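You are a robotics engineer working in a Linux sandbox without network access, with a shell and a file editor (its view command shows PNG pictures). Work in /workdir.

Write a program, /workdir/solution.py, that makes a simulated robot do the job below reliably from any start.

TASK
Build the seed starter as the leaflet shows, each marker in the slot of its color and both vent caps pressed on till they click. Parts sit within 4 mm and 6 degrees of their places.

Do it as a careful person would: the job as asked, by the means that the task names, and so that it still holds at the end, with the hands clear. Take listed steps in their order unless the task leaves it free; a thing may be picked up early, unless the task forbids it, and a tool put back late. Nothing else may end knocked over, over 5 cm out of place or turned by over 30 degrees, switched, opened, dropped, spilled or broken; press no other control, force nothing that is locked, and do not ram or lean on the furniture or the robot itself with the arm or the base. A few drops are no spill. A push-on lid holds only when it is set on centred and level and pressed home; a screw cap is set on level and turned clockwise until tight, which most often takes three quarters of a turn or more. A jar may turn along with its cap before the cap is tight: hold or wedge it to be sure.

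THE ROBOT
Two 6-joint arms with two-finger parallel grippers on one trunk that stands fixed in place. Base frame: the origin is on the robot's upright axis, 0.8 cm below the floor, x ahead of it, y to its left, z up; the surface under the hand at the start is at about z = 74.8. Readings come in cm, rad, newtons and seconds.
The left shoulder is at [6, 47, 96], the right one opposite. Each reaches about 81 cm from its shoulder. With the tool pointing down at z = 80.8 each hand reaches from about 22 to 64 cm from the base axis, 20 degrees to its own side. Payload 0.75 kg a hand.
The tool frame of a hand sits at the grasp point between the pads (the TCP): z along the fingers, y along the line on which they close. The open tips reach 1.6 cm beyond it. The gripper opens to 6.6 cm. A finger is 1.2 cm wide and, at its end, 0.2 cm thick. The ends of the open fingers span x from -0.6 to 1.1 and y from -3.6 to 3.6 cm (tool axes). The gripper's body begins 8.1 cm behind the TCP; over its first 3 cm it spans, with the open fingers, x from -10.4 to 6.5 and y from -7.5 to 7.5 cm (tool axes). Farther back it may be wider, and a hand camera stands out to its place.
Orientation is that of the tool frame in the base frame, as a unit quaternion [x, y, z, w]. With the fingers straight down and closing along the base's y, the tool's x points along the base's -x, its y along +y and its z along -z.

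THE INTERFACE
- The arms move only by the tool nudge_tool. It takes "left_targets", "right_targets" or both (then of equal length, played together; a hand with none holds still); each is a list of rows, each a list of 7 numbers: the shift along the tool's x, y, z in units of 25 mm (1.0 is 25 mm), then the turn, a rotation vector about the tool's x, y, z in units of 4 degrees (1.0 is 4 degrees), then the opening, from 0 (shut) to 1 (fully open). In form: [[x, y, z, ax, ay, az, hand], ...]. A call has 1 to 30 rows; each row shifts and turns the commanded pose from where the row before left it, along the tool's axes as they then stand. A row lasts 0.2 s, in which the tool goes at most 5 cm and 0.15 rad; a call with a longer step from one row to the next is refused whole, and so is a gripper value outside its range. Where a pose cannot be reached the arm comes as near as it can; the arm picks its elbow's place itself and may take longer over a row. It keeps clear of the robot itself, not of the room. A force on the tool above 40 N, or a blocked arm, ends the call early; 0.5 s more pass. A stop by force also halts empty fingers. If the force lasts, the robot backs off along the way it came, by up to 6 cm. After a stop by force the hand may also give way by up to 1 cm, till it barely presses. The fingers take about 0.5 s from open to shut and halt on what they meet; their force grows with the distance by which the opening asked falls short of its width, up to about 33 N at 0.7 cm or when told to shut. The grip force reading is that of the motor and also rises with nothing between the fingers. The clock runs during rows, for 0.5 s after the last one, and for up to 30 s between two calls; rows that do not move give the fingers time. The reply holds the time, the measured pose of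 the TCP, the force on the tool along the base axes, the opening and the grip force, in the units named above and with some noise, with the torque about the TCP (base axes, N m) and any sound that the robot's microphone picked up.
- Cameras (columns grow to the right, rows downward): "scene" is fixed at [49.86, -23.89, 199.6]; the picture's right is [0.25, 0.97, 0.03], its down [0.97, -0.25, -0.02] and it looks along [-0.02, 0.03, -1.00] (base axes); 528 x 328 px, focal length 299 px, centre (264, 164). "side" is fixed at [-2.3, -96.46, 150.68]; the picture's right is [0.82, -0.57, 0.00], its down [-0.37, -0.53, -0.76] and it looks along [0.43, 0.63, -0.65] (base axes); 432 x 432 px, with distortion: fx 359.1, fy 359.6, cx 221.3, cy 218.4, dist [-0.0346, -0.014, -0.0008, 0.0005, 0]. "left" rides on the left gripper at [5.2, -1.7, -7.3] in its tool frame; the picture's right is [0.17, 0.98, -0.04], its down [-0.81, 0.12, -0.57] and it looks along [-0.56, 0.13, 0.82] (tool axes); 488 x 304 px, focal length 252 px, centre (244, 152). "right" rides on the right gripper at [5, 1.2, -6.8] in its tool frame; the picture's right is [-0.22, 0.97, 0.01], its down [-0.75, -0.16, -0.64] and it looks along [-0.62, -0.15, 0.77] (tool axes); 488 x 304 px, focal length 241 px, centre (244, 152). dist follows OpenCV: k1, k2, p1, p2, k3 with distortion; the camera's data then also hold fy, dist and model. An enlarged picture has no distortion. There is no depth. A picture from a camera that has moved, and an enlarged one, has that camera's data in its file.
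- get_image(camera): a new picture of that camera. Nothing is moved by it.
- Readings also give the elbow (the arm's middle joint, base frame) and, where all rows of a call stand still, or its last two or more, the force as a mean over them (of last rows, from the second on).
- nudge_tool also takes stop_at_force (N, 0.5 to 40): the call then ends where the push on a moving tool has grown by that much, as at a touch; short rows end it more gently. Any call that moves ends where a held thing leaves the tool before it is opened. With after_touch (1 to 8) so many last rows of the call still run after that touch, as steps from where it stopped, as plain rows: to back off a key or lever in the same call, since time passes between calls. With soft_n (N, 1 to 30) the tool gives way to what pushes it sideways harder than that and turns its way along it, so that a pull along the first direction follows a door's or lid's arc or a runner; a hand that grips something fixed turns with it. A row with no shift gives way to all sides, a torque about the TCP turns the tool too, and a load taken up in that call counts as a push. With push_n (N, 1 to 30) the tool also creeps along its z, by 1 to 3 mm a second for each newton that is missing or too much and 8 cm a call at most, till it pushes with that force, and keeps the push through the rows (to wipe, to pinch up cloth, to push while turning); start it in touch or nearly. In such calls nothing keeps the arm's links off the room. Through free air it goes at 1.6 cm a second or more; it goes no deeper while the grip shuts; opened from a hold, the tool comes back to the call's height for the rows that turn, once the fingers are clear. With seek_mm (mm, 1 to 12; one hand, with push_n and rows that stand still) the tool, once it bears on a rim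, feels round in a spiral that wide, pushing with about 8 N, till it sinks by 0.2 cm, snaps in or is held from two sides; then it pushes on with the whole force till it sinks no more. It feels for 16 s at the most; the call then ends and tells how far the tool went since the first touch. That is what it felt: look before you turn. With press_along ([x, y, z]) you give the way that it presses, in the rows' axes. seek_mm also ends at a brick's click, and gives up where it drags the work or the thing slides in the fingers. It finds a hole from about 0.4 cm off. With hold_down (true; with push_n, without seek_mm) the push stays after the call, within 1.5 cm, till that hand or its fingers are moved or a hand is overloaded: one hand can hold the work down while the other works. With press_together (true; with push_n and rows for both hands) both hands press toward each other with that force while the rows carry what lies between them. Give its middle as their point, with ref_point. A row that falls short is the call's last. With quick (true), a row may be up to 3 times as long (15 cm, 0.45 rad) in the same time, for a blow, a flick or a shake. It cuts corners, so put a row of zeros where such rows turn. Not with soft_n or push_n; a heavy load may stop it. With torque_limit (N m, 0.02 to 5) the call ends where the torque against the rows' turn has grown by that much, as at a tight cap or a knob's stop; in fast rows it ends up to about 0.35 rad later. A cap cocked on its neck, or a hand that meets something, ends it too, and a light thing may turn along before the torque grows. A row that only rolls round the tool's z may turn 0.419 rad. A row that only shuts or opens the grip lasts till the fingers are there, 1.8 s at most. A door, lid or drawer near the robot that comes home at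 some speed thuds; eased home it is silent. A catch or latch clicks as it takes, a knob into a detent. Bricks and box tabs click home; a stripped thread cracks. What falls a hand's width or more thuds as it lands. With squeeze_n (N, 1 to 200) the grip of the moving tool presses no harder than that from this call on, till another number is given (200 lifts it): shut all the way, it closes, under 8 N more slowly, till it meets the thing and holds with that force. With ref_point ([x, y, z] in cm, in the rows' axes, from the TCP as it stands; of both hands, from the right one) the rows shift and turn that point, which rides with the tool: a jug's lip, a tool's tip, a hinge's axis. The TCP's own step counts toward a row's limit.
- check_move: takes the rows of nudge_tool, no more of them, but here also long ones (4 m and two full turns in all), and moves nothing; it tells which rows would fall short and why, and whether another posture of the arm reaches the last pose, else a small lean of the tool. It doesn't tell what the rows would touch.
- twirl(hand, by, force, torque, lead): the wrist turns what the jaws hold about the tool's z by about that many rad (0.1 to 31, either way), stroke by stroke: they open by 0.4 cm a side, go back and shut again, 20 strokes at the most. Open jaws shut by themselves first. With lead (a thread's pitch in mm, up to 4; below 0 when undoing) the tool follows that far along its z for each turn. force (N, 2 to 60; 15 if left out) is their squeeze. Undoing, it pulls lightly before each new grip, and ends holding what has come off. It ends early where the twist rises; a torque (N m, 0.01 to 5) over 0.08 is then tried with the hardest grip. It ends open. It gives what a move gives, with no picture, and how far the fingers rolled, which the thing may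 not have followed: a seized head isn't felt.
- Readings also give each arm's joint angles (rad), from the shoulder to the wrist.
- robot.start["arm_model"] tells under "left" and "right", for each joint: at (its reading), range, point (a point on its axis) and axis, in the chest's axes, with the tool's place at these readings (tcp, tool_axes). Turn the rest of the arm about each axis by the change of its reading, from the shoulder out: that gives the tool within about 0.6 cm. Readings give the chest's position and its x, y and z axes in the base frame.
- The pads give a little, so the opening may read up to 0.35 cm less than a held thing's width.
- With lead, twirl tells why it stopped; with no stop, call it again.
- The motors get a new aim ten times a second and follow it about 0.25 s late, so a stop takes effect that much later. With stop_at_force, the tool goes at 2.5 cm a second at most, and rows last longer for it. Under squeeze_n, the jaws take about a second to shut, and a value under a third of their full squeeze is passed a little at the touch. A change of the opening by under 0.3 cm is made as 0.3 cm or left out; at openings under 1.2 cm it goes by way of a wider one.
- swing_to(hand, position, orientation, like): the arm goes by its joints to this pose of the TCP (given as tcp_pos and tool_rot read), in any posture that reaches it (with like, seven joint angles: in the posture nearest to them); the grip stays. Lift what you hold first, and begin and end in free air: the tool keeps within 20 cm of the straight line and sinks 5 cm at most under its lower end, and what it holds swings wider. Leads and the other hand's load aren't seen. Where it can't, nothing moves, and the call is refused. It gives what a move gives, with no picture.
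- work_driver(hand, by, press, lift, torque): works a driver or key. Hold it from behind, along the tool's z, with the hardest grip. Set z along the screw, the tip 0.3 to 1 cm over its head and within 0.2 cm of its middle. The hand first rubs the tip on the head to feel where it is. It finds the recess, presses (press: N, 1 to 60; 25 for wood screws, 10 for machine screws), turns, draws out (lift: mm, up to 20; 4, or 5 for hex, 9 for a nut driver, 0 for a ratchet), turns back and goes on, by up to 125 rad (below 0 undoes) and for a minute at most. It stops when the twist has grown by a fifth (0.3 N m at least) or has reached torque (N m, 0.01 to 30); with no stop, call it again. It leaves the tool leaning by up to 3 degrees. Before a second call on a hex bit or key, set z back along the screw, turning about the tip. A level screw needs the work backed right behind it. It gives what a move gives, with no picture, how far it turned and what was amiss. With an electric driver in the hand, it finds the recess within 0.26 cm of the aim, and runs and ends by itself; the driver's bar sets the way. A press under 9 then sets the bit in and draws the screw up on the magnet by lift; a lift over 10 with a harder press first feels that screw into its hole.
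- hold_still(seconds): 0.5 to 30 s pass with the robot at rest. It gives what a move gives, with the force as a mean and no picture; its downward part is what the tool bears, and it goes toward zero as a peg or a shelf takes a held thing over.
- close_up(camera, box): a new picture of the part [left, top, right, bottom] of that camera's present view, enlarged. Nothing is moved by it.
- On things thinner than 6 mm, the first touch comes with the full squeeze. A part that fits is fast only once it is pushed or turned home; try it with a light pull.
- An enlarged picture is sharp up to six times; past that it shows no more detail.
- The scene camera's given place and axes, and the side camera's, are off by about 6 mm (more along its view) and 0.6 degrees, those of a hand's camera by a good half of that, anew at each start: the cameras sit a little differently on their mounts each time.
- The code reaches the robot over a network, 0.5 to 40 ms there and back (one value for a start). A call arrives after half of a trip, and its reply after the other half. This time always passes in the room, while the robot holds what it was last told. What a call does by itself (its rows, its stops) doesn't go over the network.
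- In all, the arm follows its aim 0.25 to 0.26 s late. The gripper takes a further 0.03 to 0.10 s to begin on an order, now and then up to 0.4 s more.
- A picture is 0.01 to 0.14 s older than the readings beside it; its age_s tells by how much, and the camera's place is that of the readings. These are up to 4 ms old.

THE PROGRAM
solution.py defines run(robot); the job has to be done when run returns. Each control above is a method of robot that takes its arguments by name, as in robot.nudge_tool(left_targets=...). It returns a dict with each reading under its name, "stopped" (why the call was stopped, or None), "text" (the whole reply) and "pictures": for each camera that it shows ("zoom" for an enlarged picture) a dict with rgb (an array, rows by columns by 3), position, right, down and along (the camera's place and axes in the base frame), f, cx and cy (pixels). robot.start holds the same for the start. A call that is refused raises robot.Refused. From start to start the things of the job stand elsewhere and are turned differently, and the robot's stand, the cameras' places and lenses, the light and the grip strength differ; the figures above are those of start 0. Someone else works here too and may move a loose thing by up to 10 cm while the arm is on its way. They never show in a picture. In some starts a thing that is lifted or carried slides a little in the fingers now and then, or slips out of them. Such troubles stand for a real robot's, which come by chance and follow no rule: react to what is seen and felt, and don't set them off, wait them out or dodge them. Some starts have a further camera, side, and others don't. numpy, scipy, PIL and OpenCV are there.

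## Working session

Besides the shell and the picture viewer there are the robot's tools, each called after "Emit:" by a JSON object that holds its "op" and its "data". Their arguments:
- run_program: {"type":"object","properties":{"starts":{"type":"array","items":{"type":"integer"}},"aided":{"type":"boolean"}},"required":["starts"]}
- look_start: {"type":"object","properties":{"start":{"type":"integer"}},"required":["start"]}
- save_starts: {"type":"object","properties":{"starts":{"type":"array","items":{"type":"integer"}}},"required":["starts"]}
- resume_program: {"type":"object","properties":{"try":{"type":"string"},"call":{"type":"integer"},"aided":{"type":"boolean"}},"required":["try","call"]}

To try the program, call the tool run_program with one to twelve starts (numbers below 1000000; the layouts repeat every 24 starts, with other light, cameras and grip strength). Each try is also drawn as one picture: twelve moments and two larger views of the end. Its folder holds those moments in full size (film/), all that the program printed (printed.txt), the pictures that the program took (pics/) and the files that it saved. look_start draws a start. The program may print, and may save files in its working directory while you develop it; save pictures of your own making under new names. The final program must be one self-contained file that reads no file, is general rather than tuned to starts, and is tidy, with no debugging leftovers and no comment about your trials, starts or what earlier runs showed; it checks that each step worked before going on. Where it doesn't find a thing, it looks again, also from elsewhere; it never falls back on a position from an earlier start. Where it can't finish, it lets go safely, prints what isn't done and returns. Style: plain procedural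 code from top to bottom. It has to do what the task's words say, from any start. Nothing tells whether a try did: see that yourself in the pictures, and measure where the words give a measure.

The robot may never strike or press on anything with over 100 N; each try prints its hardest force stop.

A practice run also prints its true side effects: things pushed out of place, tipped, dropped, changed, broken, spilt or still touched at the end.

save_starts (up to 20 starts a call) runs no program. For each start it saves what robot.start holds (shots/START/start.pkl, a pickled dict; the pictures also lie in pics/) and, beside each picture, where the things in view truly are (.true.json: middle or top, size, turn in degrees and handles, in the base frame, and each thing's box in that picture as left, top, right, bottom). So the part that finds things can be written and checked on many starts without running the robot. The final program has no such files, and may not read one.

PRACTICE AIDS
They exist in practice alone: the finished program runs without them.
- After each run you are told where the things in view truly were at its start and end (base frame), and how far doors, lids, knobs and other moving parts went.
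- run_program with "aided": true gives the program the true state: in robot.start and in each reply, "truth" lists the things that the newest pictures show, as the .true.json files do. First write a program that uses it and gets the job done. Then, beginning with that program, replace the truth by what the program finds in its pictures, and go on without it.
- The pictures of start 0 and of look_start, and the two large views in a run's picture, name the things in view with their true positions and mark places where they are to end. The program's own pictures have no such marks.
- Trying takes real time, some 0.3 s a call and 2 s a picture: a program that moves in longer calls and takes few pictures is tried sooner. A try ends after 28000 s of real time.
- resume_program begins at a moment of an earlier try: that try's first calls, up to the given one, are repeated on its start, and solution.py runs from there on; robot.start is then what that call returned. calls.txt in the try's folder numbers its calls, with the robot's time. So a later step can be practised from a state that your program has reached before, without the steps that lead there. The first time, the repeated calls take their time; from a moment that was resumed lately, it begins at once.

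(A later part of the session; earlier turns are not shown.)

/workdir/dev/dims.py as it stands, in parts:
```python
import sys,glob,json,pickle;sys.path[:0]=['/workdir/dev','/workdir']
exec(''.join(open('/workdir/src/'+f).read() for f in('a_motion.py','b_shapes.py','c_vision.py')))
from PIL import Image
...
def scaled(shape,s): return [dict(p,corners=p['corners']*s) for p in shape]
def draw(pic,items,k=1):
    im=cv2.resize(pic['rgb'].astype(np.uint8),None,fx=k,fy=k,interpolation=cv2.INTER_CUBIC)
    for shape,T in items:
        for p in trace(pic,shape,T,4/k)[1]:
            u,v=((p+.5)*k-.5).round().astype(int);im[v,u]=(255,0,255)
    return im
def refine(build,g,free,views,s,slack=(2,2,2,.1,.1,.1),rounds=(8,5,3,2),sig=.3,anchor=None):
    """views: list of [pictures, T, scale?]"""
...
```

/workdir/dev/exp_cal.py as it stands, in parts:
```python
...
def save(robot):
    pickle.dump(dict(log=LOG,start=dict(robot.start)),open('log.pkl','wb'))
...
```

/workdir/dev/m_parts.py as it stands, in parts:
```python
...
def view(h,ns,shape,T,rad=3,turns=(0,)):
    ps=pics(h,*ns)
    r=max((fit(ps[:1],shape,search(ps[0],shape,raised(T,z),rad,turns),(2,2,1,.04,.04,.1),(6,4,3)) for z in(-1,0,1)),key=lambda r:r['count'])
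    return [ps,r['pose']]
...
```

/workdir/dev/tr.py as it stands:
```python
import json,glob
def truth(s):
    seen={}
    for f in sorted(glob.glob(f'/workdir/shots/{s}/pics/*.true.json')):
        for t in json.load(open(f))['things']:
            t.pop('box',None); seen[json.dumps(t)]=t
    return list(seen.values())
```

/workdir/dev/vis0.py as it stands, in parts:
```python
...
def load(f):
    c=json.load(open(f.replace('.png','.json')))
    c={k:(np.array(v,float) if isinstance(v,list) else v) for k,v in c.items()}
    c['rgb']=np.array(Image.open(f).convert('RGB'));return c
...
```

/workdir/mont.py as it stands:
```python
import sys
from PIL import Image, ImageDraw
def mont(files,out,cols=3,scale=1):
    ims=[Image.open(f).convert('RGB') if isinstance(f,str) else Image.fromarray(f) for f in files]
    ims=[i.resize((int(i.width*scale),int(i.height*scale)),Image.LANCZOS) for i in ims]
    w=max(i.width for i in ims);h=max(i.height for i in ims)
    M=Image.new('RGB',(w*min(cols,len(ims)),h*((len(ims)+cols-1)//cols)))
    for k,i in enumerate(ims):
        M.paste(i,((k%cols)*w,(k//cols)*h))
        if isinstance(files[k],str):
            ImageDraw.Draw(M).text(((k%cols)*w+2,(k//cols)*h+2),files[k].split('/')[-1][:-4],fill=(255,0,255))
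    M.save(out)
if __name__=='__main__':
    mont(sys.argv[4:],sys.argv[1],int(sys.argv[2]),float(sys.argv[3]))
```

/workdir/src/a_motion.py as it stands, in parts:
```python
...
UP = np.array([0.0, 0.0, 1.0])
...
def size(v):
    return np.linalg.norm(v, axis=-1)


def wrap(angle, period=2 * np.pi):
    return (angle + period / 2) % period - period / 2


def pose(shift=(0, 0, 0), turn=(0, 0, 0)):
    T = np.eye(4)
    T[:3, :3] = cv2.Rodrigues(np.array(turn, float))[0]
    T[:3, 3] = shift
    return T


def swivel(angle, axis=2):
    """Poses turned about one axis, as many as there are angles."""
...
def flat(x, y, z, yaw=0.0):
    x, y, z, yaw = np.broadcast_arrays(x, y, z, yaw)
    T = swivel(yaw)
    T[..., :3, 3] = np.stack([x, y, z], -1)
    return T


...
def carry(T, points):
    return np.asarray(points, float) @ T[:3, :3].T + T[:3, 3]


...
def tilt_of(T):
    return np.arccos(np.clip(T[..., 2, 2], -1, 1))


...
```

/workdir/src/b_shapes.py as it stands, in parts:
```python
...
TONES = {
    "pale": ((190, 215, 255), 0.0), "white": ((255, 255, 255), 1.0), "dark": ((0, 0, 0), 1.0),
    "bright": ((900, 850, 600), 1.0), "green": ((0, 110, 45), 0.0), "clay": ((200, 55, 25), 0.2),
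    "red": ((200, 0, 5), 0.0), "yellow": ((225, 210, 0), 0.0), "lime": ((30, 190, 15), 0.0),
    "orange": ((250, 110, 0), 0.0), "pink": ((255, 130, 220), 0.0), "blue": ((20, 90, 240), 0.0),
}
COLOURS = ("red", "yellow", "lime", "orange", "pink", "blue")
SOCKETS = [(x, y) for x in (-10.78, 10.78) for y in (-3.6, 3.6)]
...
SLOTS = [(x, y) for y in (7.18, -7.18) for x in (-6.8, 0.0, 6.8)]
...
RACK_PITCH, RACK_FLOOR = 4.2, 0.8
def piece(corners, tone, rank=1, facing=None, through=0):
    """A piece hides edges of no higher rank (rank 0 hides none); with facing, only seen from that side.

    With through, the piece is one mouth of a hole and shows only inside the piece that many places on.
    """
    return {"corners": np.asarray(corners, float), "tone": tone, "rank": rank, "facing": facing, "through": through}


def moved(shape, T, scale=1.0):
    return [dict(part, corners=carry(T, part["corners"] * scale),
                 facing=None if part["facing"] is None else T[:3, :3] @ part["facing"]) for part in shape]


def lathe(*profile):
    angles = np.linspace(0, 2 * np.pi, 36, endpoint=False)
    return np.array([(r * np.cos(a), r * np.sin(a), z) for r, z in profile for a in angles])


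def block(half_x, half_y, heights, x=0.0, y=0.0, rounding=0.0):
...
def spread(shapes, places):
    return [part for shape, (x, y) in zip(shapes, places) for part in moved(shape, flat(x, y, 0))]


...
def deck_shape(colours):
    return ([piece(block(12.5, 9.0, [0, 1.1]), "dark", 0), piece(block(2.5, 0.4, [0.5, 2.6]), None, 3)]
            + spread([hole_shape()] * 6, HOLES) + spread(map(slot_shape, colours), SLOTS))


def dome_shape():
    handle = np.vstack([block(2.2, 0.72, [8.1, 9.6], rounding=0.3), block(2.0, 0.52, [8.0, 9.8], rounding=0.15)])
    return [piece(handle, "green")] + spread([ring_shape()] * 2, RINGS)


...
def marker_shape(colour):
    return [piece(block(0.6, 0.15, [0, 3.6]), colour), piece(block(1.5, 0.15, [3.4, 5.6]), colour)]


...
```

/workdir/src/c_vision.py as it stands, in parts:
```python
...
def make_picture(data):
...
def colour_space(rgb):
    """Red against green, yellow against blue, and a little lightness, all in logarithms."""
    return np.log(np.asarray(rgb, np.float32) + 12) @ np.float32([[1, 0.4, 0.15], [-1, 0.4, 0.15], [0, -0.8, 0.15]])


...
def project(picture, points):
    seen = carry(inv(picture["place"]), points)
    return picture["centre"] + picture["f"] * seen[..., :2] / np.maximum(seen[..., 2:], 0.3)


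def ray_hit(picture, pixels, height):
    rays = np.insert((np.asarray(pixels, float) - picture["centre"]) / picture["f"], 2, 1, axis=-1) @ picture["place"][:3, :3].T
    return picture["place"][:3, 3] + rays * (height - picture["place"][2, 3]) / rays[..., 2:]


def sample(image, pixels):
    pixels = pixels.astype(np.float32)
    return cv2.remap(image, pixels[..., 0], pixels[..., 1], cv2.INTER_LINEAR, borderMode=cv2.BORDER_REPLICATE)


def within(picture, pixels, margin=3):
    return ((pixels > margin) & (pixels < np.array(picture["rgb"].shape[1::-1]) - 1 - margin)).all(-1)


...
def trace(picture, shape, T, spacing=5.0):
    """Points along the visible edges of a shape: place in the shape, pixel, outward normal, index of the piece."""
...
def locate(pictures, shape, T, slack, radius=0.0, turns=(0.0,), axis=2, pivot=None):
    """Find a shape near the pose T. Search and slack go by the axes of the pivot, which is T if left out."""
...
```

View /workdir/pics/a.png

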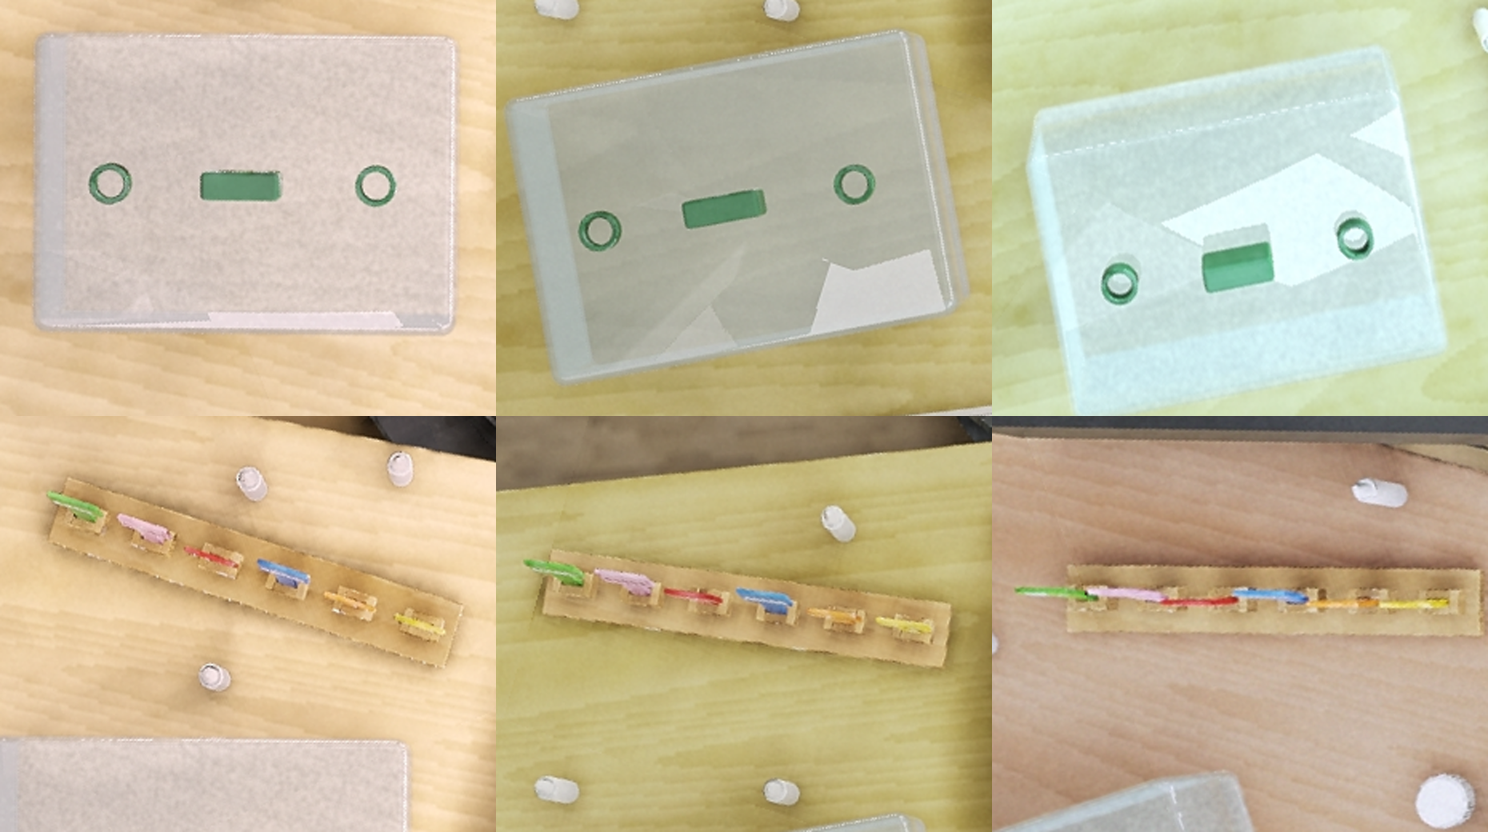

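```bash
cd /workdir && grep -l dist shots/*/pics/*[etn].json | grep -v true | sed 's/.*000_//' | sort | uniq -c; cat >> src/b_shapes.py <<'E'
def shape_of(world, thing):
    kind = thing["kind"]
    if kind == "deck":
        shape = deck_shape(thing["colours"])
    elif kind == "marker":
        shape = marker_shape(thing["colour"])
    else:
        shape = {"reservoir": reservoir_shape, "dome": dome_shape, "leg": leg_shape, "pot": pot_shape, "cap": cap_shape}[kind]()
    return moved(shape, np.eye(4), world["scale"])


# The room that each part takes up, as convex lumps.
LUMPS = {
    "reservoir": [block(12.7, 9.2, [0, 0.3])] + [block(0.3, 9.4, [0, 2.8], x=x) for x in (-12.7, 12.7)]
    + [block(12.9, 0.3, [0, 2.8], y=y) for y in (-9.2, 9.2)] + [lathe((1.15, 0), (1.15, 1.74)) + (x, y, 0) for x, y in SOCKETS],
    "deck": [block(12.5, 9.0, [0, 0.5]), block(2.5, 0.4, [0, 2.6])] + [block(0.96, 0.5, [0, 1.68], x, y) for x, y in SLOTS],
    "dome": [block(12.1, 8.6, [0, 8.0]), block(2.2, 0.7, [8.0, 9.8])],
    "rack": [block(12.8, 2.2, [0, 0.8]), block(11.8, 0.8, [0, 2.3])],
    "leg": [lathe((0.7, 0), (0.7, 4.0), (0.2, 5.2))[::6]],
    "pot": [lathe((1.85, 0), (2.5, 4.8), (2.5, 6.2))[::3]],
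    "marker": [np.vstack([block(0.6, 0.15, [0]), block(1.5, 0.15, [3.4, 5.6])])],
    "cap": [lathe((1.6, 0), (1.6, 1.4))[::4]],
}
# The ways in which a small part can rest on a level top, about its middle: standing first.
RESTS = {
    "leg": [np.eye(4), pose((-2.4, 0, 0.7), (0, np.pi / 2, 0))],
    "pot": [np.eye(4), pose((-3.3, 0, 1.83), (0, np.pi / 2 - 0.135, 0))],
    "cap": [np.eye(4)],
    "marker": [pose((0, 3.4, 0.15), (np.pi / 2, 0, 0))],
}


def sized(world, T):
    """A pose within a part, for the size that the parts have."""
    return flat(*T[:3, 3] * (world["scale"] - 1)) @ T


E
cat > src/d_survey.py <<'E'
# ---------------------------------------------------------------- finding everything from above

CORNER, EXTENT, DOTS = np.array([12.0, -85.0]), (78, 150), 10


def top_view(tiles, table):
    """Join pictures taken from one place into one that looks straight down, with DOTS pixels to a cm of the table."""
    eye = tiles[0]["place"][:3, 3]
    x, y = np.mgrid[:EXTENT[0] * DOTS, :EXTENT[1] * DOTS].astype(np.float32) / DOTS
    ground = np.dstack([x + CORNER[0], y + CORNER[1], np.full_like(x, table)])
    rgb = np.zeros(ground.shape, np.float32)
    for tile in tiles:
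        pixels = project(tile, ground)
        shown = within(tile, pixels, 0)
        rgb[shown] = sample(tile["rgb"], pixels)[shown]
    cy, cx = 0.5 + DOTS * (eye[:2] - CORNER)
    return make_picture({"rgb": rgb, "position": eye, "right": (0, 1, 0), "down": (1, 0, 0), "along": -UP,
                         "f": DOTS * (eye[2] - table), "cx": cx, "cy": cy})


def contrast_maps(view):
    """How much paler, darker and greener than the table each pixel is, and where the table is."""
    hue = view["hue"]
    middle = (slice(23 * DOTS, 56 * DOTS, 4), slice(30 * DOTS, 125 * DOTS, 4))
    wood = np.median(hue[middle][view["rgb"][middle].min(-1) > 0], axis=0)
    toward_white = np.array([0, -0.05]) - wood[:2]
    pale = (hue[..., :2] - wood[:2]) @ np.float32(toward_white / (toward_white @ toward_white))
    dark = wood[2] - hue[..., 2]
    plain = (abs(pale) < 0.4) & (abs(hue[..., 0] - wood[0]) < 0.1) & (abs(dark) < 0.13)
    plain = cv2.morphologyEx(plain.astype(np.uint8), cv2.MORPH_OPEN, np.ones((9, 9)))
    top = max(cv2.findContours(plain, cv2.RETR_EXTERNAL, cv2.CHAIN_APPROX_SIMPLE)[0], key=cv2.contourArea)
    view["table"] = cv2.dilate(cv2.fillConvexPoly(np.zeros_like(plain), cv2.convexHull(top), 1), np.ones((41, 41))) > 0
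    view["dark"] = dark
    view["pale"] = pale.clip(0, 1) * np.clip(3 - 10 * dark, 0, 1)
    view["green"] = np.clip(-2 * hue[..., 0] - 0.2, 0, 1)
    view["clay"] = np.clip(3 * dark, 0, 0.5) * (hue[..., 0] > 0) + np.clip(2 * (hue[..., 0] - wood[0]), 0, 0.7)


def peaks(image, allowed, radius, count):
    """Pixels at which blobs of about this radius stand out most."""
    small = cv2.resize(image.astype(np.float32), None, fx=0.5, fy=0.5, interpolation=cv2.INTER_AREA)
    spots = cv2.GaussianBlur(small, (0, 0), 0.3 * radius * DOTS) - cv2.GaussianBlur(small, (0, 0), 0.8 * radius * DOTS)
    rows, columns = np.nonzero((spots == cv2.dilate(spots, np.ones((11, 11)))) & allowed[::2, ::2] & (spots > 0.03))
    return (2.0 * np.c_[columns, rows] + 0.5)[np.argsort(-spots[rows, columns])[:count]]


def covered(view, lumps, T):
    mask = np.zeros(view["rgb"].shape[:2], np.uint8)
    for corners in lumps:
        cv2.fillConvexPoly(mask, cv2.convexHull(np.int32(project(view, carry(T, corners)).round())), 1)
    return mask


def find_frame(world, view, thing):
    """The reservoir shows as a dark frame with one big hole, the deck as one with six small holes."""
    least, most, number = (180, 330, 1) if thing["kind"] == "reservoir" else (10, 22, 6)
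    guesses = []
    for level in (0.2, 0.3):
        contours, tree = cv2.findContours(np.uint8(view["dark"] > level), cv2.RETR_CCOMP, cv2.CHAIN_APPROX_SIMPLE)
        holes = [(links[3], contour) for contour, links in zip(contours, tree[0])
                 if links[3] >= 0 and least < cv2.contourArea(contour) / DOTS ** 2 < most]
        for _, group in itertools.groupby(holes, key=lambda hole: hole[0]):
            group = [contour for _, contour in group]
            if abs(len(group) - number) <= 1:
                a, b, c, _ = ray_hit(view, cv2.boxPoints(cv2.minAreaRect(np.vstack(group))), world["table"])
                along = max(b - a, c - b, key=size)
                guesses += [flat(*(a + c) / 2, np.arctan2(along[1], along[0]) + turn) for turn in (0, np.pi)]
    finds = [locate([view], shape_of(world, thing), guess, (1, 1, 6 * world["unsure"] + 0.1, 0.002, 0.002, 0.1)) for guess in guesses]
    return max(finds, key=lambda found: found["count"], default=None)


def find_dome(world, view, free):
    shape, lid = shape_of(world, {"kind": "dome"}), 9 * world["scale"]
    finds = [locate([view], shape, flat(*ray_hit(view, pixel, world["table"] + lid) - lid * UP), (1, 1, 0.2, 0.002, 0.002, 9),
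                    0.6, np.arange(-1.6, 1.6, 0.04)) for pixel in peaks(view["green"] * free, free, 1.3, 5)]
    return max((found for found in finds if found["share"] > 0.5), key=lambda found: found["count"], default=None)


def find_leaflet(world, view, free):
    """Corners of the leaflet as they show on the table."""
    paper = cv2.morphologyEx(np.uint8((view["pale"] > 0.5) & (view["dark"] < 0.1) & free), cv2.MORPH_OPEN, np.ones((5, 5)))
    contours = cv2.findContours(paper, cv2.RETR_EXTERNAL, cv2.CHAIN_APPROX_SIMPLE)[0]
    ahead = project(view, np.array([76, -10, world["table"]])).tolist()
    sheets = [contour for contour in contours if cv2.contourArea(contour) > 150 * DOTS ** 2]
    if sheets:
        return ray_hit(view, max(sheets, key=lambda sheet: cv2.pointPolygonTest(sheet, ahead, True))[:, 0], world["table"])


def colour_fit(view, colour):
    """1 where a pixel has the hue of a marker's colour and is vivid, falling to 0 where it has not."""
    wanted = colour_space(TONES[colour][0])[:2]
    seen = view["hue"][..., :2]
    off = wrap(np.arctan2(seen[..., 1], seen[..., 0]) - np.arctan2(wanted[1], wanted[0]))
    return np.float32(np.exp(-(off / 0.45) ** 2) * np.clip(size(seen) / size(wanted) / 0.7, 0, 1) ** 2 * (view["hue"][..., 2] > 1.8))


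def find_rack(world, view, free, colours):
    """The pose of the rack, and the number of the holder in which each colour stands, if it is there."""
    scale = world["scale"]
    level = world["table"] + (RACK_FLOOR + 4.5) * scale
    maps = {colour: cv2.blur(cv2.dilate(colour_fit(view, colour) * free, np.ones((5, 5))), (3, 3)) for colour in colours}
    maps = {colour: (image - cv2.blur(image, (61, 61))).clip(0) for colour, image in maps.items()}
    anchors = [ray_hit(view, pixel, level) for colour in colours for pixel in peaks(maps[colour], free, 1.0, 2)]
    best_score, best = 0.0, None
    for anchor, yaw, holder in itertools.product(anchors, np.arange(0, np.pi, 0.025), range(6)):
        along = np.array([np.cos(yaw), np.sin(yaw), 0]) * scale
        steps = (np.arange(6)[:, None] - holder) * RACK_PITCH + np.linspace(-1.4, 1.4, 7)
        pixels = project(view, anchor + steps[..., None] * along)
        fits = np.sqrt([sample(maps[colour], pixels).mean(1) for colour in colours])
        rows, holders = linear_sum_assignment(-fits)
        if fits[rows, holders].sum() > best_score:
            best_score = fits[rows, holders].sum()
            middle = anchor + (2.5 - holder) * RACK_PITCH * along
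            best = flat(*middle[:2], world["table"], yaw), {colours[r]: (h, fits[r, h]) for r, h in zip(rows, holders)}
    return best


def find_small(world, view, free, image, things, radius):
    """Try each kind of thing, in each way that it can rest, on the blobs of an image. Best finds first."""
    finds = []
    for pixel in peaks(image * free, free, radius, 16):
        tries = []
        for thing in things:
            shape = shape_of(world, thing)
            for rest in RESTS[thing["kind"]]:
                rest, lying = sized(world, rest), tilt_of(rest) > 1
                middle = carry(rest, LUMPS[thing["kind"]][0])[:, 2].max() / 2
                spot = flat(*ray_hit(view, pixel, world["table"] + middle) - middle * UP)
                found = locate([view], shape, spot @ rest, (1, 1, 0.05, 0.002, 0.002, 9 if lying else 0.002), 0.7 * radius,
                               np.arange(0, 6.2, 0.26) if lying else (0.0,), pivot=spot)
                inner = covered(view, [part["corners"] for part in shape], found["pose"])
                outer = cv2.dilate(inner, np.ones((11, 11))) - inner
                score = (cv2.mean(image, inner)[0] - cv2.mean(image, outer)[0]) * found["share"] * (0.85 if lying else 1)
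                tries.append(dict(thing, pose=found["pose"], score=score, mask=inner))
        finds.append(max(tries, key=lambda found: found["score"]))
    kept, taken = [], np.zeros(image.shape, np.uint8)
    for found in sorted(finds, key=lambda found: -found["score"]):
        mask = found.pop("mask")
        if found["score"] > 0.1 and cv2.mean(taken, mask)[0] < 0.4:
            kept.append(found)
            taken |= mask
    return kept


E
sed -i "s/'c_vision.py')/'c_vision.py','d_survey.py')/" dev/dims.py
cat > dev/s3.py <<'E'
from dims import *
from tr import truth
import time
M=pickle.load(open('/workdir/dev/M.pkl','rb'));ims=[];OUT={}
for s in map(int,sys.argv[1:]):
    t0=time.time();v=make_picture(M[s]);T=truth(s%24);contrast_maps(v)
    w=dict(table=T[0]['foot_top_z'][0],scale=1.,unsure=1)
    r=find_frame(w,v,dict(kind='reservoir'));e=v['place'][2,3];w['scale']=(e-w['table'])/(e-r['pose'][2,3]);w['unsure']=0
    items=[];free=v['table'].copy();sc=w['scale'];txt=''
    for th in(dict(kind='reservoir'),dict(kind='deck',colours=COLOURS),dict(kind='dome')):
        r=find_dome(w,v,free) if th['kind']=='dome' else find_frame(w,v,th);th['pose']=r['pose'];items.append(th);txt+=' %.2f'%r['share']
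        free&=cv2.dilate(covered(v,[l*sc for l in LUMPS[th['kind']]],r['pose']),np.ones((7,7)))==0
    L=find_leaflet(w,v,free);free&=cv2.fillPoly(np.zeros(free.shape,np.uint8),[np.int32(project(v,L))],1)==0
    pots=find_small(w,v,free,v['clay'],[dict(kind='pot')],2.5)
    for p in pots[:6]:free&=covered(v,[l*sc for l in LUMPS['pot']],p['pose'])==0
    R,h=find_rack(w,v,free,COLOURS)
    items+=[dict(kind='marker',colour=c,pose=R@flat((k[0]-2.5)*RACK_PITCH*sc,0,.8*sc)) for c,k in h.items()]
    sm=find_small(w,v,free,v['pale'],[dict(kind='leg'),dict(kind='cap')],1.2)
    legs=[x for x in sm if x['kind']=='leg'];caps=[x for x in sm if x['kind']=='cap']
    f=lambda l,n:' '.join('%d%s'%(100*x['score'],'L'*int(tilt_of(x['pose'])>1))+'|'*(i==n-1) for i,x in enumerate(l[:n+1]))
    print(s,'s%.3f'%(sc/T[0]['size'][0]*26),txt,'P',f(pots,6),'L',f(legs,4),'C',f(caps,2),''.join(c[0] for c in sorted(h,key=lambda c:h[c][0])),[int(100*k[1]) for k in h.values()],'%.0fs'%(time.time()-t0))
    items+=pots[:6]+legs[:4]+caps[:2]
    im=v['rgb'].astype(np.uint8);im[~v['table']]//=2
    for th in items:
        for p in trace(v,shape_of(w,th),th['pose'],3)[1]:cv2.circle(im,tuple(p.round().astype(int).tolist()),2,(255,0,255),-1)
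    cv2.polylines(im,[np.int32(project(v,L))],True,(0,0,255),4)
    Image.fromarray(im).save(f'/workdir/pics/sv{s}.png');pickle.dump((w,items+[dict(kind='rack',pose=R)],L),open(f'/workdir/dev/sv{s}.pkl','wb'))
E
export OMP_NUM_THREADS=1 OPENBLAS_NUM_THREADS=1; (python3 dev/s3.py $(seq 24 35) > /tmp/o1 2>&1 & python3 dev/s3.py $(seq 36 47) > /tmp/o2 2>&1; wait); cat /tmp/o1 /tmp/o2
```

```text
     30 side.json
Traceback (most recent call last):
  File "/workdir/dev/s3.py", line 8, in <module>
    r=find_frame(w,v,dict(kind='reservoir'));e=v['place'][2,3];w['scale']=(e-w['table'])/(e-r['pose'][2,3]);w['unsure']=0
  File "<string>", line 646, in find_frame
  File "<string>", line 575, in locate
  File "<string>", line 523, in fit
NameError: name 'SHARP_EDGE' is not defined
Traceback (most recent call last):
  File "/workdir/dev/s3.py", line 8, in <module>
    r=find_frame(w,v,dict(kind='reservoir'));e=v['place'][2,3];w['scale']=(e-w['table'])/(e-r['pose'][2,3]);w['unsure']=0
  File "<string>", line 646, in find_frame
  File "<string>", line 575, in locate
  File "<string>", line 523, in fit
NameError: name 'SHARP_EDGE' is not defined
```

```bash
cd /workdir && python3 - <<'E'
s=open('/workdir/src/c_vision.py').read()
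s=s.replace("pictures\n\ndef make_picture","pictures\n\nSHARP_EDGE = 0.06\n\n\ndef make_picture")
open('/workdir/src/c_vision.py','w').write(s)
s=open('/workdir/dev/dims.py').read()
import re
s=re.sub(r"exec\(''.*\n","for _f in sorted(glob.glob('/workdir/src/[a-y]_*.py')): exec(compile(open(_f).read(),_f,'exec'))\n",s)
s="import os;os.environ['OMP_NUM_THREADS']=os.environ['OPENBLAS_NUM_THREADS']='1'\n"+s
open('/workdir/dev/dims.py','w').write(s)
E
(python3 dev/s3.py $(seq 24 35) > /tmp/o1 2>&1 & python3 dev/s3.py $(seq 36 47) > /tmp/o2 2>&1; wait); cat /tmp/o1 /tmp/o2
```

```text
24 s0.988  0.03 0.52 0.55 P 34 32 31 27 26 L 77 76 76 72| 12 C 64 54| 12 lprboy [36, 36, 27, 36, 37, 28] 4s
Traceback (most recent call last):
  File "/workdir/dev/s3.py", line 11, in <module>
    r=find_dome(w,v,free) if th['kind']=='dome' else find_frame(w,v,th);th['pose']=r['pose'];items.append(th);txt+=' %.2f'%r['share']
                                                                                   ~^^^^^^^^
TypeError: 'NoneType' object is not subscriptable
36 s0.998  0.44 0.93 0.52 P 39 38 34 34 34 30| 14L L 55 16 13L 11L| C 54 44| bpylor [20, 0, 0, 7, 39, 18] 3s
Traceback (most recent call last):
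  File "/workdir/dev/s3.py", line 11, in <module>
    r=find_dome(w,v,free) if th['kind']=='dome' else find_frame(w,v,th);th['pose']=r['pose'];items.append(th);txt+=' %.2f'%r['share']
                                                                                   ~^^^^^^^^
TypeError: 'NoneType' object is not subscriptable
```

```bash
cd /workdir && cat > dev/m3.py <<'E'
from dims import *
from tr import truth
M=pickle.load(open('/workdir/dev/M.pkl','rb'))
def dome(g):
    H=g['H'];handle=np.vstack([block(g['hx'],g['hy'],[H+.1,H+g['hh']-.2],rounding=.3),block(g['hx']-.2,g['hy']-.2,[H,H+g['hh']],rounding=.15)])
    ring=[piece(lathe((g['r'],H),(g['r'],H+g['rh'])),'green'),piece(lathe((g['ri'],H)),'pale',2,through=1),piece(lathe((g['ri'],H+g['rh'])),'pale',2,through=-1)]
    return [piece(handle,'green')]+spread([ring]*2,[(-g['x'],0),(g['x'],0)])+[piece(block(g['A'],g['B'],[0,H-.2],rounding=.6),'pale',0)]
g=dict(H=8.,hx=2.2,hy=.72,hh=1.8,r=1.15,ri=.8,rh=.7,x=7.5,A=12,B=8.5);V=[];ims=[]
for s in range(24,40):
    v=make_picture(M[s]);T=truth(s%24);contrast_maps(v);w=dict(table=T[0]['foot_top_z'][0],scale=T[0]['size'][0]/26,unsure=0)
    free=v['table']&(cv2.dilate(covered(v,[l*w['scale'] for l in LUMPS['reservoir']],flat(*T[0]['centre'][:2],w['table'],np.radians(T[0]['yaw']))),np.ones((45,45)))==0)
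    sh=scaled(dome(g),w['scale'])
    r=max((locate([v],sh,flat(*ray_hit(v,p,w['table']+9)-9*UP),(1,1,.2,.002,.002,9),.6,np.arange(-1.6,1.6,.04)) for p in peaks(v['green']*free,free,1.3,3)),key=lambda r:r['count'])
    for k in('dark','pale','green','clay'):del v[k]
    V.append([[v],r['pose'],w['scale']])
g=refine(dome,g,list(g),V,1,(1,1,.01,.001,.001,1),(6,4,3,2))
for v in V[:8]:
    u,w=project(v[0][0],v[1][:3,3]).astype(int);ims.append(draw(v[0][0],[(scaled(dome(g),v[2]),v[1])])[max(0,w-160):w+170,max(0,u-190):u+160])
mont(ims,'/workdir/pics/a.png',4,1.2)
E
python3 dev/m3.py
```

```text
H=7.248(26) hx=2.155(12) hy=0.752(7) hh=2.279(35) r=1.110(6) ri=0.844(9) rh=0.810(30) x=7.507(6) A=11.984(7) B=8.484(4) | med [0.31 0.71 0.38 0.25 0.98 0.25 0.49 0.59 0.37 0.38 0.32 0.47]
```

View /workdir/pics/a.png

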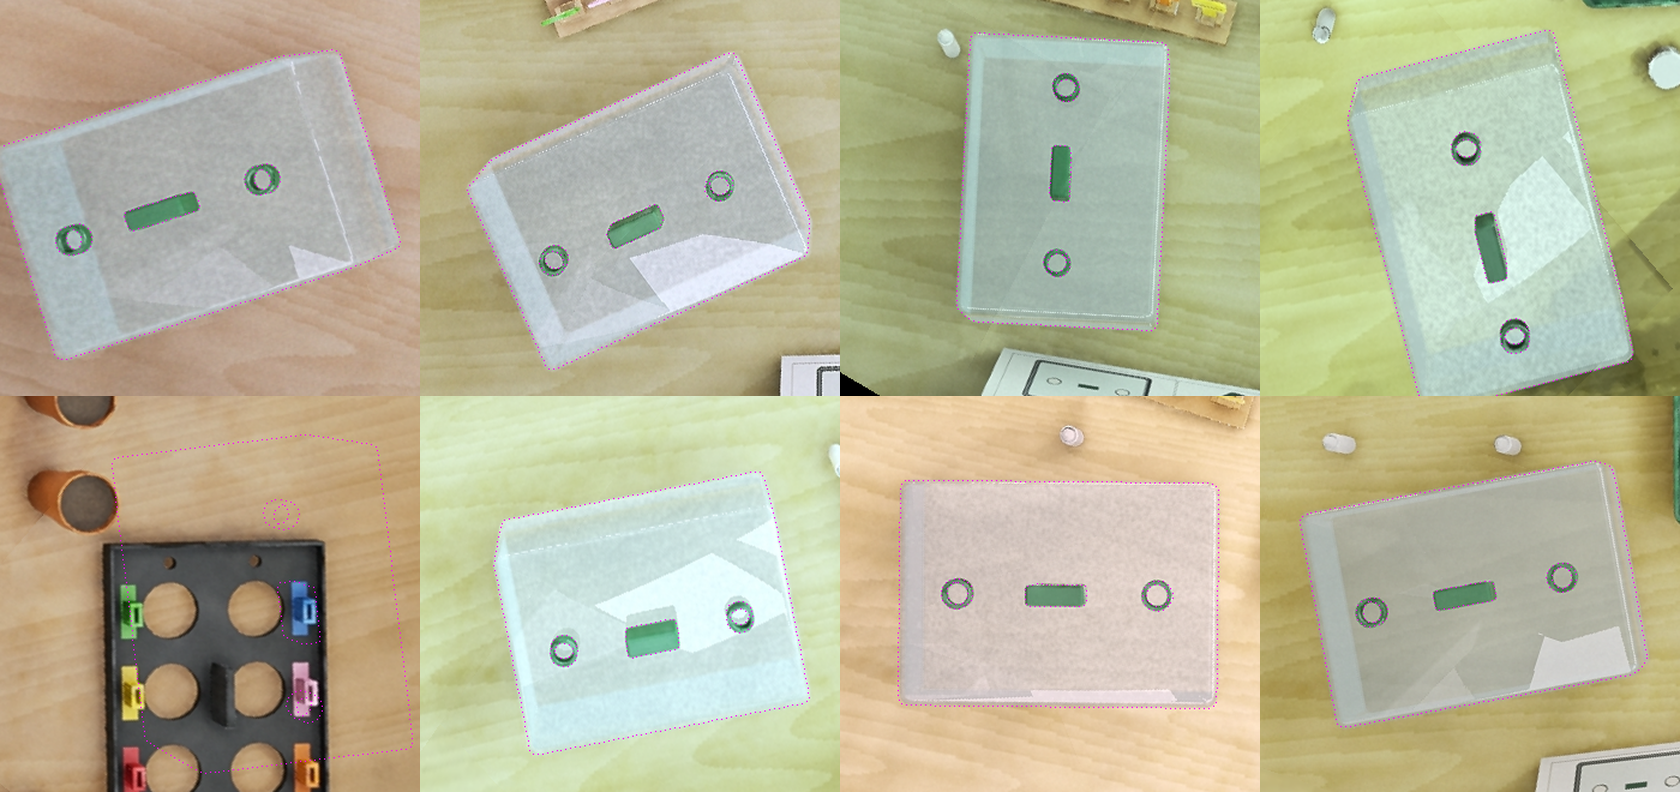

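```bash
cd /workdir && cat > dev/ed.py <<'E'
def ed(f,*pairs):
    f='/workdir/'+f if '/' in f else __import__('glob').glob(f'/workdir/src/{f}_*.py')[0]
    s=open(f).read()
    for a,b in zip(pairs[::2],pairs[1::2]):
        if isinstance(a,tuple):
            i=s.index(a[0]);j=s.index(a[1],i+1) if a[1] else len(s);s=s[:i]+b+s[j:]
        else:
            assert s.count(a)==1,(s.count(a),a);s=s.replace(a,b)
    open(f,'w').write(s)
E
cat > /tmp/e.py <<'E'
from ed import ed
ed('b','RINGS = [(-7.0, 0.0), (7.0, 0.0)]','RINGS = [(-7.5, 0.0), (7.5, 0.0)]',
('def ring_shape','def spread'),'''def ring_shape():
    return [piece(lathe((1.1, 7.25), (1.1, 8.05)), "green"),
            piece(lathe((0.84, 7.25)), "pale", 2, through=1), piece(lathe((0.84, 8.05)), "pale", 2, through=-1)]


''',('def dome_shape','def leg_shape'),'''def dome_shape():
    handle = np.vstack([block(2.17, 0.75, [7.35, 9.3], rounding=0.3), block(1.97, 0.55, [7.25, 9.5], rounding=0.15)])
    return [piece(handle, "green"), piece(block(12.0, 8.5, [0, 7.05], rounding=0.6), "pale", 0)] + spread([ring_shape()] * 2, RINGS)


''','[block(12.1, 8.6, [0, 8.0]), block(2.2, 0.7, [8.0, 9.8])]','[block(12.0, 8.5, [0, 7.25]), block(2.2, 0.75, [7.25, 9.5])]')
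ed('d','0.002, 0.002, 0.1)) for guess in guesses]','0.002, 0.002, 0.1),\n                    1.5, np.arange(-0.12, 0.13, 0.03)) for guess in guesses]')
E
export PYTHONPATH=/workdir/dev; python3 /tmp/e.py; (python3 dev/s3.py $(seq 24 35) > /tmp/o1 2>&1 & python3 dev/s3.py $(seq 36 47) > /tmp/o2 2>&1; wait); cat /tmp/o1 /tmp/o2
```

```text
Traceback (most recent call last):
  File "/workdir/dev/s3.py", line 1, in <module>
    from dims import *
  File "/workdir/dev/dims.py", line 3, in <module>
    for _f in sorted(glob.glob('/workdir/src/[a-y]_*.py')): exec(compile(open(_f).read(),_f,'exec'))
                                                            ~~~~^^^^^^^^^^^^^^^^^^^^^^^^^^^^^^^^^^^^
  File "/workdir/src/a_motion.py", line 7, in <module>
    import cv2
ModuleNotFoundError: No module named 'cv2'
Traceback (most recent call last):
  File "/workdir/dev/s3.py", line 1, in <module>
    from dims import *
  File "/workdir/dev/dims.py", line 3, in <module>
    for _f in sorted(glob.glob('/workdir/src/[a-y]_*.py')): exec(compile(open(_f).read(),_f,'exec'))
                                                            ~~~~^^^^^^^^^^^^^^^^^^^^^^^^^^^^^^^^^^^^
  File "/workdir/src/a_motion.py", line 7, in <module>
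    import cv2
ModuleNotFoundError: No module named 'cv2'
```

```bash
cd /workdir && cat > ed <<'E'
#!/usr/bin/env python3
import sys;sys.path.insert(0,'/workdir/dev')
from ed import ed
exec(sys.stdin.read())
E
chmod +x ed; (python3 dev/s3.py $(seq 24 35) > /tmp/o1 2>&1 & python3 dev/s3.py $(seq 36 47) > /tmp/o2 2>&1; wait); cat /tmp/o1 /tmp/o2
```

```text
24 s0.975  0.04 0.40 0.58 P 36 33 30 30 26 L 76 72 72 64| 16 C 58 56| 10 lprboy [29, 39, 28, 35, 34, 34] 5s
Traceback (most recent call last):
  File "/workdir/dev/s3.py", line 11, in <module>
    r=find_dome(w,v,free) if th['kind']=='dome' else find_frame(w,v,th);th['pose']=r['pose'];items.append(th);txt+=' %.2f'%r['share']
                                                                                   ~^^^^^^^^
TypeError: 'NoneType' object is not subscriptable
36 s0.996  0.89 0.92 0.97 P 39 38 35 34 34 33| 11L L 50 16 12L 11L| C 54 44| bpylor [20, 0, 0, 7, 40, 19] 4s
Traceback (most recent call last):
  File "/workdir/dev/s3.py", line 11, in <module>
    r=find_dome(w,v,free) if th['kind']=='dome' else find_frame(w,v,th);th['pose']=r['pose'];items.append(th);txt+=' %.2f'%r['share']
                                                                                   ~^^^^^^^^
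TypeError: 'NoneType' object is not subscriptable
```

```bash
cd /workdir && python3 mont.py pics/a.png 2 0.6 pics/sv24.png pics/sv36.png
```

```text
(no output)
```

View /workdir/pics/a.png

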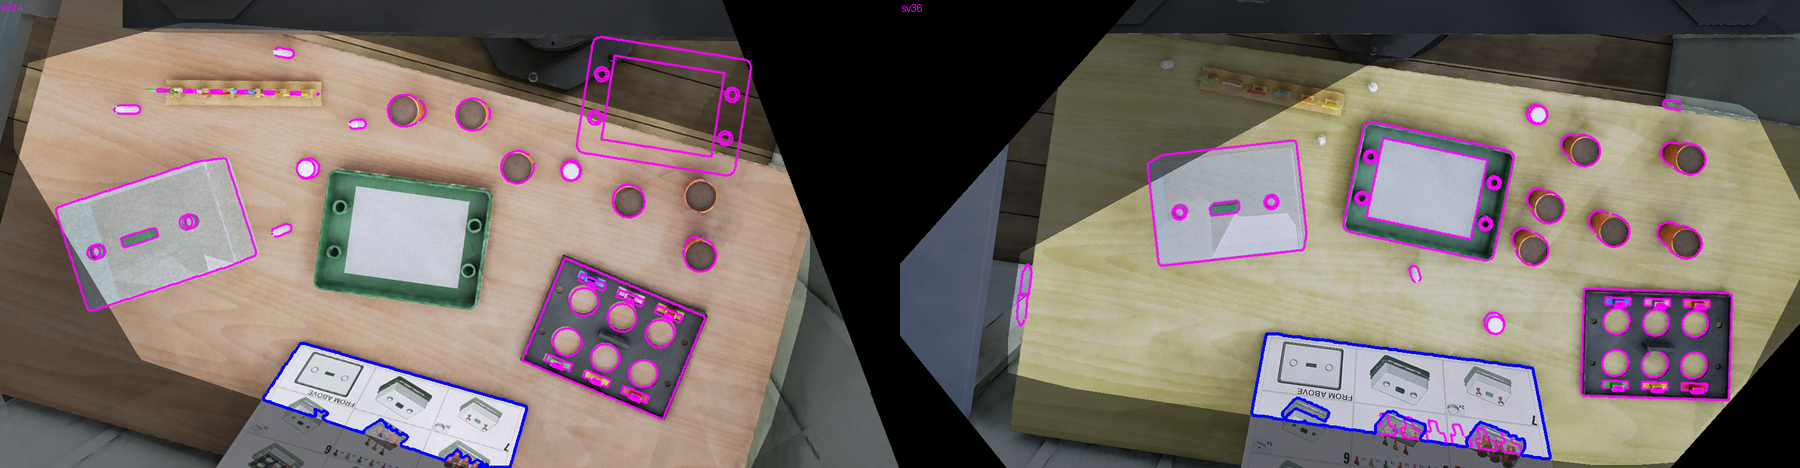

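```bash
cd /workdir && ./ed <<'E'
ed('d','''    top = max(cv2.findContours(plain, cv2.RETR_EXTERNAL, cv2.CHAIN_APPROX_SIMPLE)[0], key=cv2.contourArea)
''','''    top = np.vstack(patches(plain, 60))
''','def contrast_maps','''def patches(mask, least_area):
    contours = cv2.findContours(mask, cv2.RETR_EXTERNAL, cv2.CHAIN_APPROX_SIMPLE)[0]
    return [contour for contour in contours if cv2.contourArea(contour) > least_area * DOTS ** 2]


def contrast_maps''','''    for level in (0.2, 0.3):
        contours, tree = cv2.findContours(np.uint8(view["dark"] > level), cv2.RETR_CCOMP, cv2.CHAIN_APPROX_SIMPLE)
''','''    for level in (0.1, 0.2, 0.3):
        frame = (view["dark"] > level) | (view["green"] > 2 * level)
        contours, tree = cv2.findContours(np.uint8(frame), cv2.RETR_CCOMP, cv2.CHAIN_APPROX_SIMPLE)
''',('    contours = cv2.findContours(paper','def colour_fit'),'''    ahead = project(view, np.array([76, -10, world["table"]])).tolist()
    sheet = max(patches(paper, 80), key=lambda patch: cv2.pointPolygonTest(patch, ahead, True), default=None)
    return None if sheet is None else ray_hit(view, cv2.convexHull(sheet)[:, 0], world["table"])


''','return max(finds, key=lambda found: found["count"], default=None)','return max((found for found in finds if found["share"] > 0.4), key=lambda found: found["count"], default=None)')
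E
(python3 dev/s3.py $(seq 24 35) > /tmp/o1 2>&1 & python3 dev/s3.py $(seq 36 47) > /tmp/o2 2>&1; wait); cat /tmp/o1 /tmp/o2
```

```text
24 s1.007  0.97 0.93 0.88 P 29 26 24 24 19 L 76 76 75 74| 13 C 59 50| 14 lprboy [36, 36, 28, 37, 36, 28] 6s
25 s1.011  0.88 0.89 1.00 P 45 40 39 37 35 30| 11L L 63 62 59 58| 13L C 52 38| lprboy [25, 34, 33, 38, 26, 33] 4s
Traceback (most recent call last):
  File "/workdir/dev/s3.py", line 8, in <module>
    r=find_frame(w,v,dict(kind='reservoir'));e=v['place'][2,3];w['scale']=(e-w['table'])/(e-r['pose'][2,3]);w['unsure']=0
                                                                                            ~^^^^^^^^
TypeError: 'NoneType' object is not subscriptable
36 s0.996  0.89 0.92 0.97 P 38 38 35 34 34 27| L 67 57 50 16| 11L C 54 44| prboyl [27, 38, 0, 37, 27, 37] 5s
Traceback (most recent call last):
  File "/workdir/dev/s3.py", line 8, in <module>
    r=find_frame(w,v,dict(kind='reservoir'));e=v['place'][2,3];w['scale']=(e-w['table'])/(e-r['pose'][2,3]);w['unsure']=0
                                                                                            ~^^^^^^^^
TypeError: 'NoneType' object is not subscriptable
```

```bash
cd /workdir && cat > /tmp/t.py <<'E'
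import sys;sys.path.insert(0,'/workdir/dev')
from dims import *
M=pickle.load(open('/workdir/dev/M.pkl','rb'));ims=[]
for s in (26,37,36,24):
    v=make_picture(M[s]);contrast_maps(v)
    g=lambda x:np.dstack([np.uint8(np.clip(x,0,1)*255)]*3)
    ims+=[np.uint8(v['rgb']*(.5+.5*v['table'][...,None])),g(v['dark']*2),g(v['green']),g(v['clay'])]
mont(ims,'/workdir/pics/a.png',4,.28)
E
python3 /tmp/t.py
```

```text
(no output)
```

View /workdir/pics/a.png

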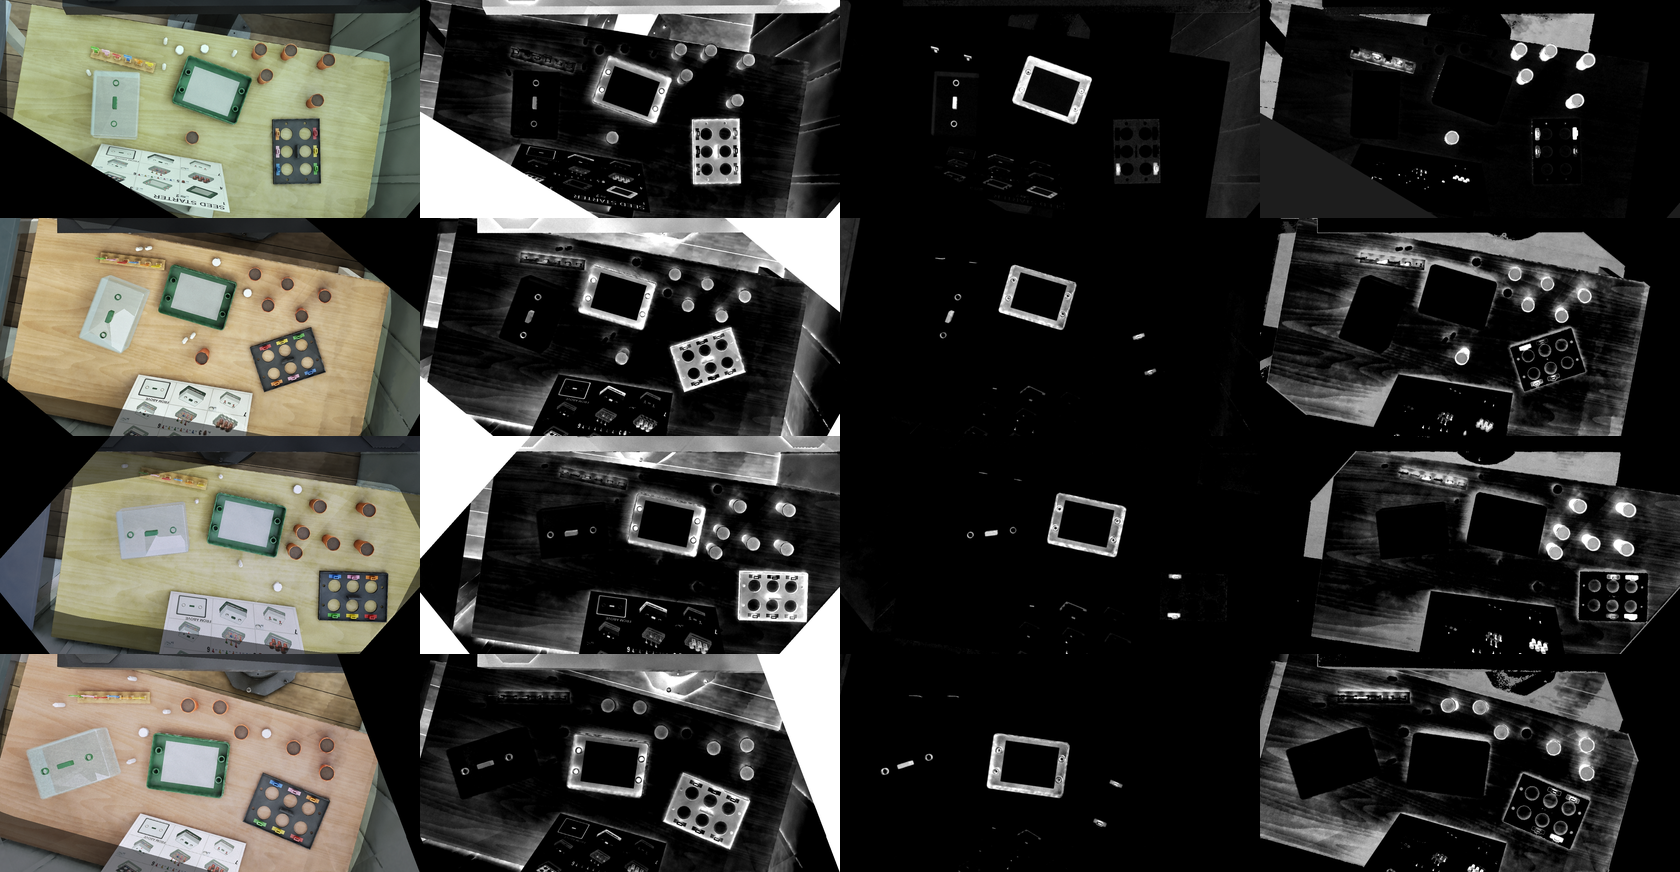

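```bash
cd /workdir && ./ed <<'E'
ed('d',('def find_frame','def find_dome'),'''def frame_guesses(world, view, kind):
    """Rough poses and sizes: the reservoir shows as a frame with one big hole, the deck as one with six small ones."""
    least, most, number = (180, 330, 1) if kind == "reservoir" else (10, 22, 6)
    guesses = []
    for level in (0.1, 0.2, 0.3):
        frame = view["green"] > 1.5 * level if kind == "reservoir" else view["dark"] > level
        contours, tree = cv2.findContours(np.uint8(frame), cv2.RETR_CCOMP, cv2.CHAIN_APPROX_SIMPLE)
        holes = [(tree[0, k, 3], contour) for k, contour in enumerate(contours)
                 if tree[0, k, 3] >= 0 and least < cv2.contourArea(contour) / DOTS ** 2 < most]
        for _, group in itertools.groupby(holes, key=lambda hole: hole[0]):
            group = [contour for _, contour in group]
            if abs(len(group) - number) <= 1:
                a, b, c, _ = ray_hit(view, cv2.boxPoints(cv2.minAreaRect(np.vstack(group))), world["table"])
                along = max(b - a, c - b, key=size)
                if 15.5 < size(along) < 21.5:
                    guesses.append((flat(*(a + c) / 2, np.arctan2(along[1], along[0])), size(along) / 18.55))
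    return guesses


def find_frame(world, view, thing):
    shape = shape_of(world, thing)
    finds = [locate([view], shape, guess @ swivel(turn), (1, 1, 0.3, 0.002, 0.002, 0.1), 1.5, np.arange(-0.09, 0.1, 0.03))
             for guess, _ in frame_guesses(world, view, thing["kind"]) for turn in (0, np.pi)]
    return max((found for found in finds if found["share"] > 0.4), key=lambda found: found["count"], default=None)


''','(abs(pale) < 0.4) & (abs(hue[..., 0] - wood[0]) < 0.1) & (abs(dark) < 0.13)','(abs(pale + 0.2) < 0.65) & (abs(hue[..., 0] - wood[0]) < 0.13) & (abs(dark) < 0.25)','patches(plain, 60)','patches(plain, 40)','peaks(image * free, free, radius, 16)','peaks(image, free, radius, 20)')
ed('dev/s3.py',"r=find_frame(w,v,dict(kind='reservoir'));e=v['place'][2,3];w['scale']=(e-w['table'])/(e-r['pose'][2,3]);w['unsure']=0","w['scale']=np.median([g[1] for g in frame_guesses(w,v,'reservoir')])")
E
(python3 dev/s3.py $(seq 24 35) > /tmp/o1 2>&1 & python3 dev/s3.py $(seq 36 47) > /tmp/o2 2>&1; wait); cat /tmp/o1 /tmp/o2 | tr -d ','
```

```text
Traceback (most recent call last):
  File "/workdir/dev/s3.py" line 11 in <module>
    r=find_dome(wvfree) if th['kind']=='dome' else find_frame(wvth);th['pose']=r['pose'];items.append(th);txt+=' %.2f'%r['share']
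                                                                                   ~^^^^^^^^
TypeError: 'NoneType' object is not subscriptable
Traceback (most recent call last):
  File "/workdir/dev/s3.py" line 11 in <module>
    r=find_dome(wvfree) if th['kind']=='dome' else find_frame(wvth);th['pose']=r['pose'];items.append(th);txt+=' %.2f'%r['share']
                                                                                   ~^^^^^^^^
TypeError: 'NoneType' object is not subscriptable
```

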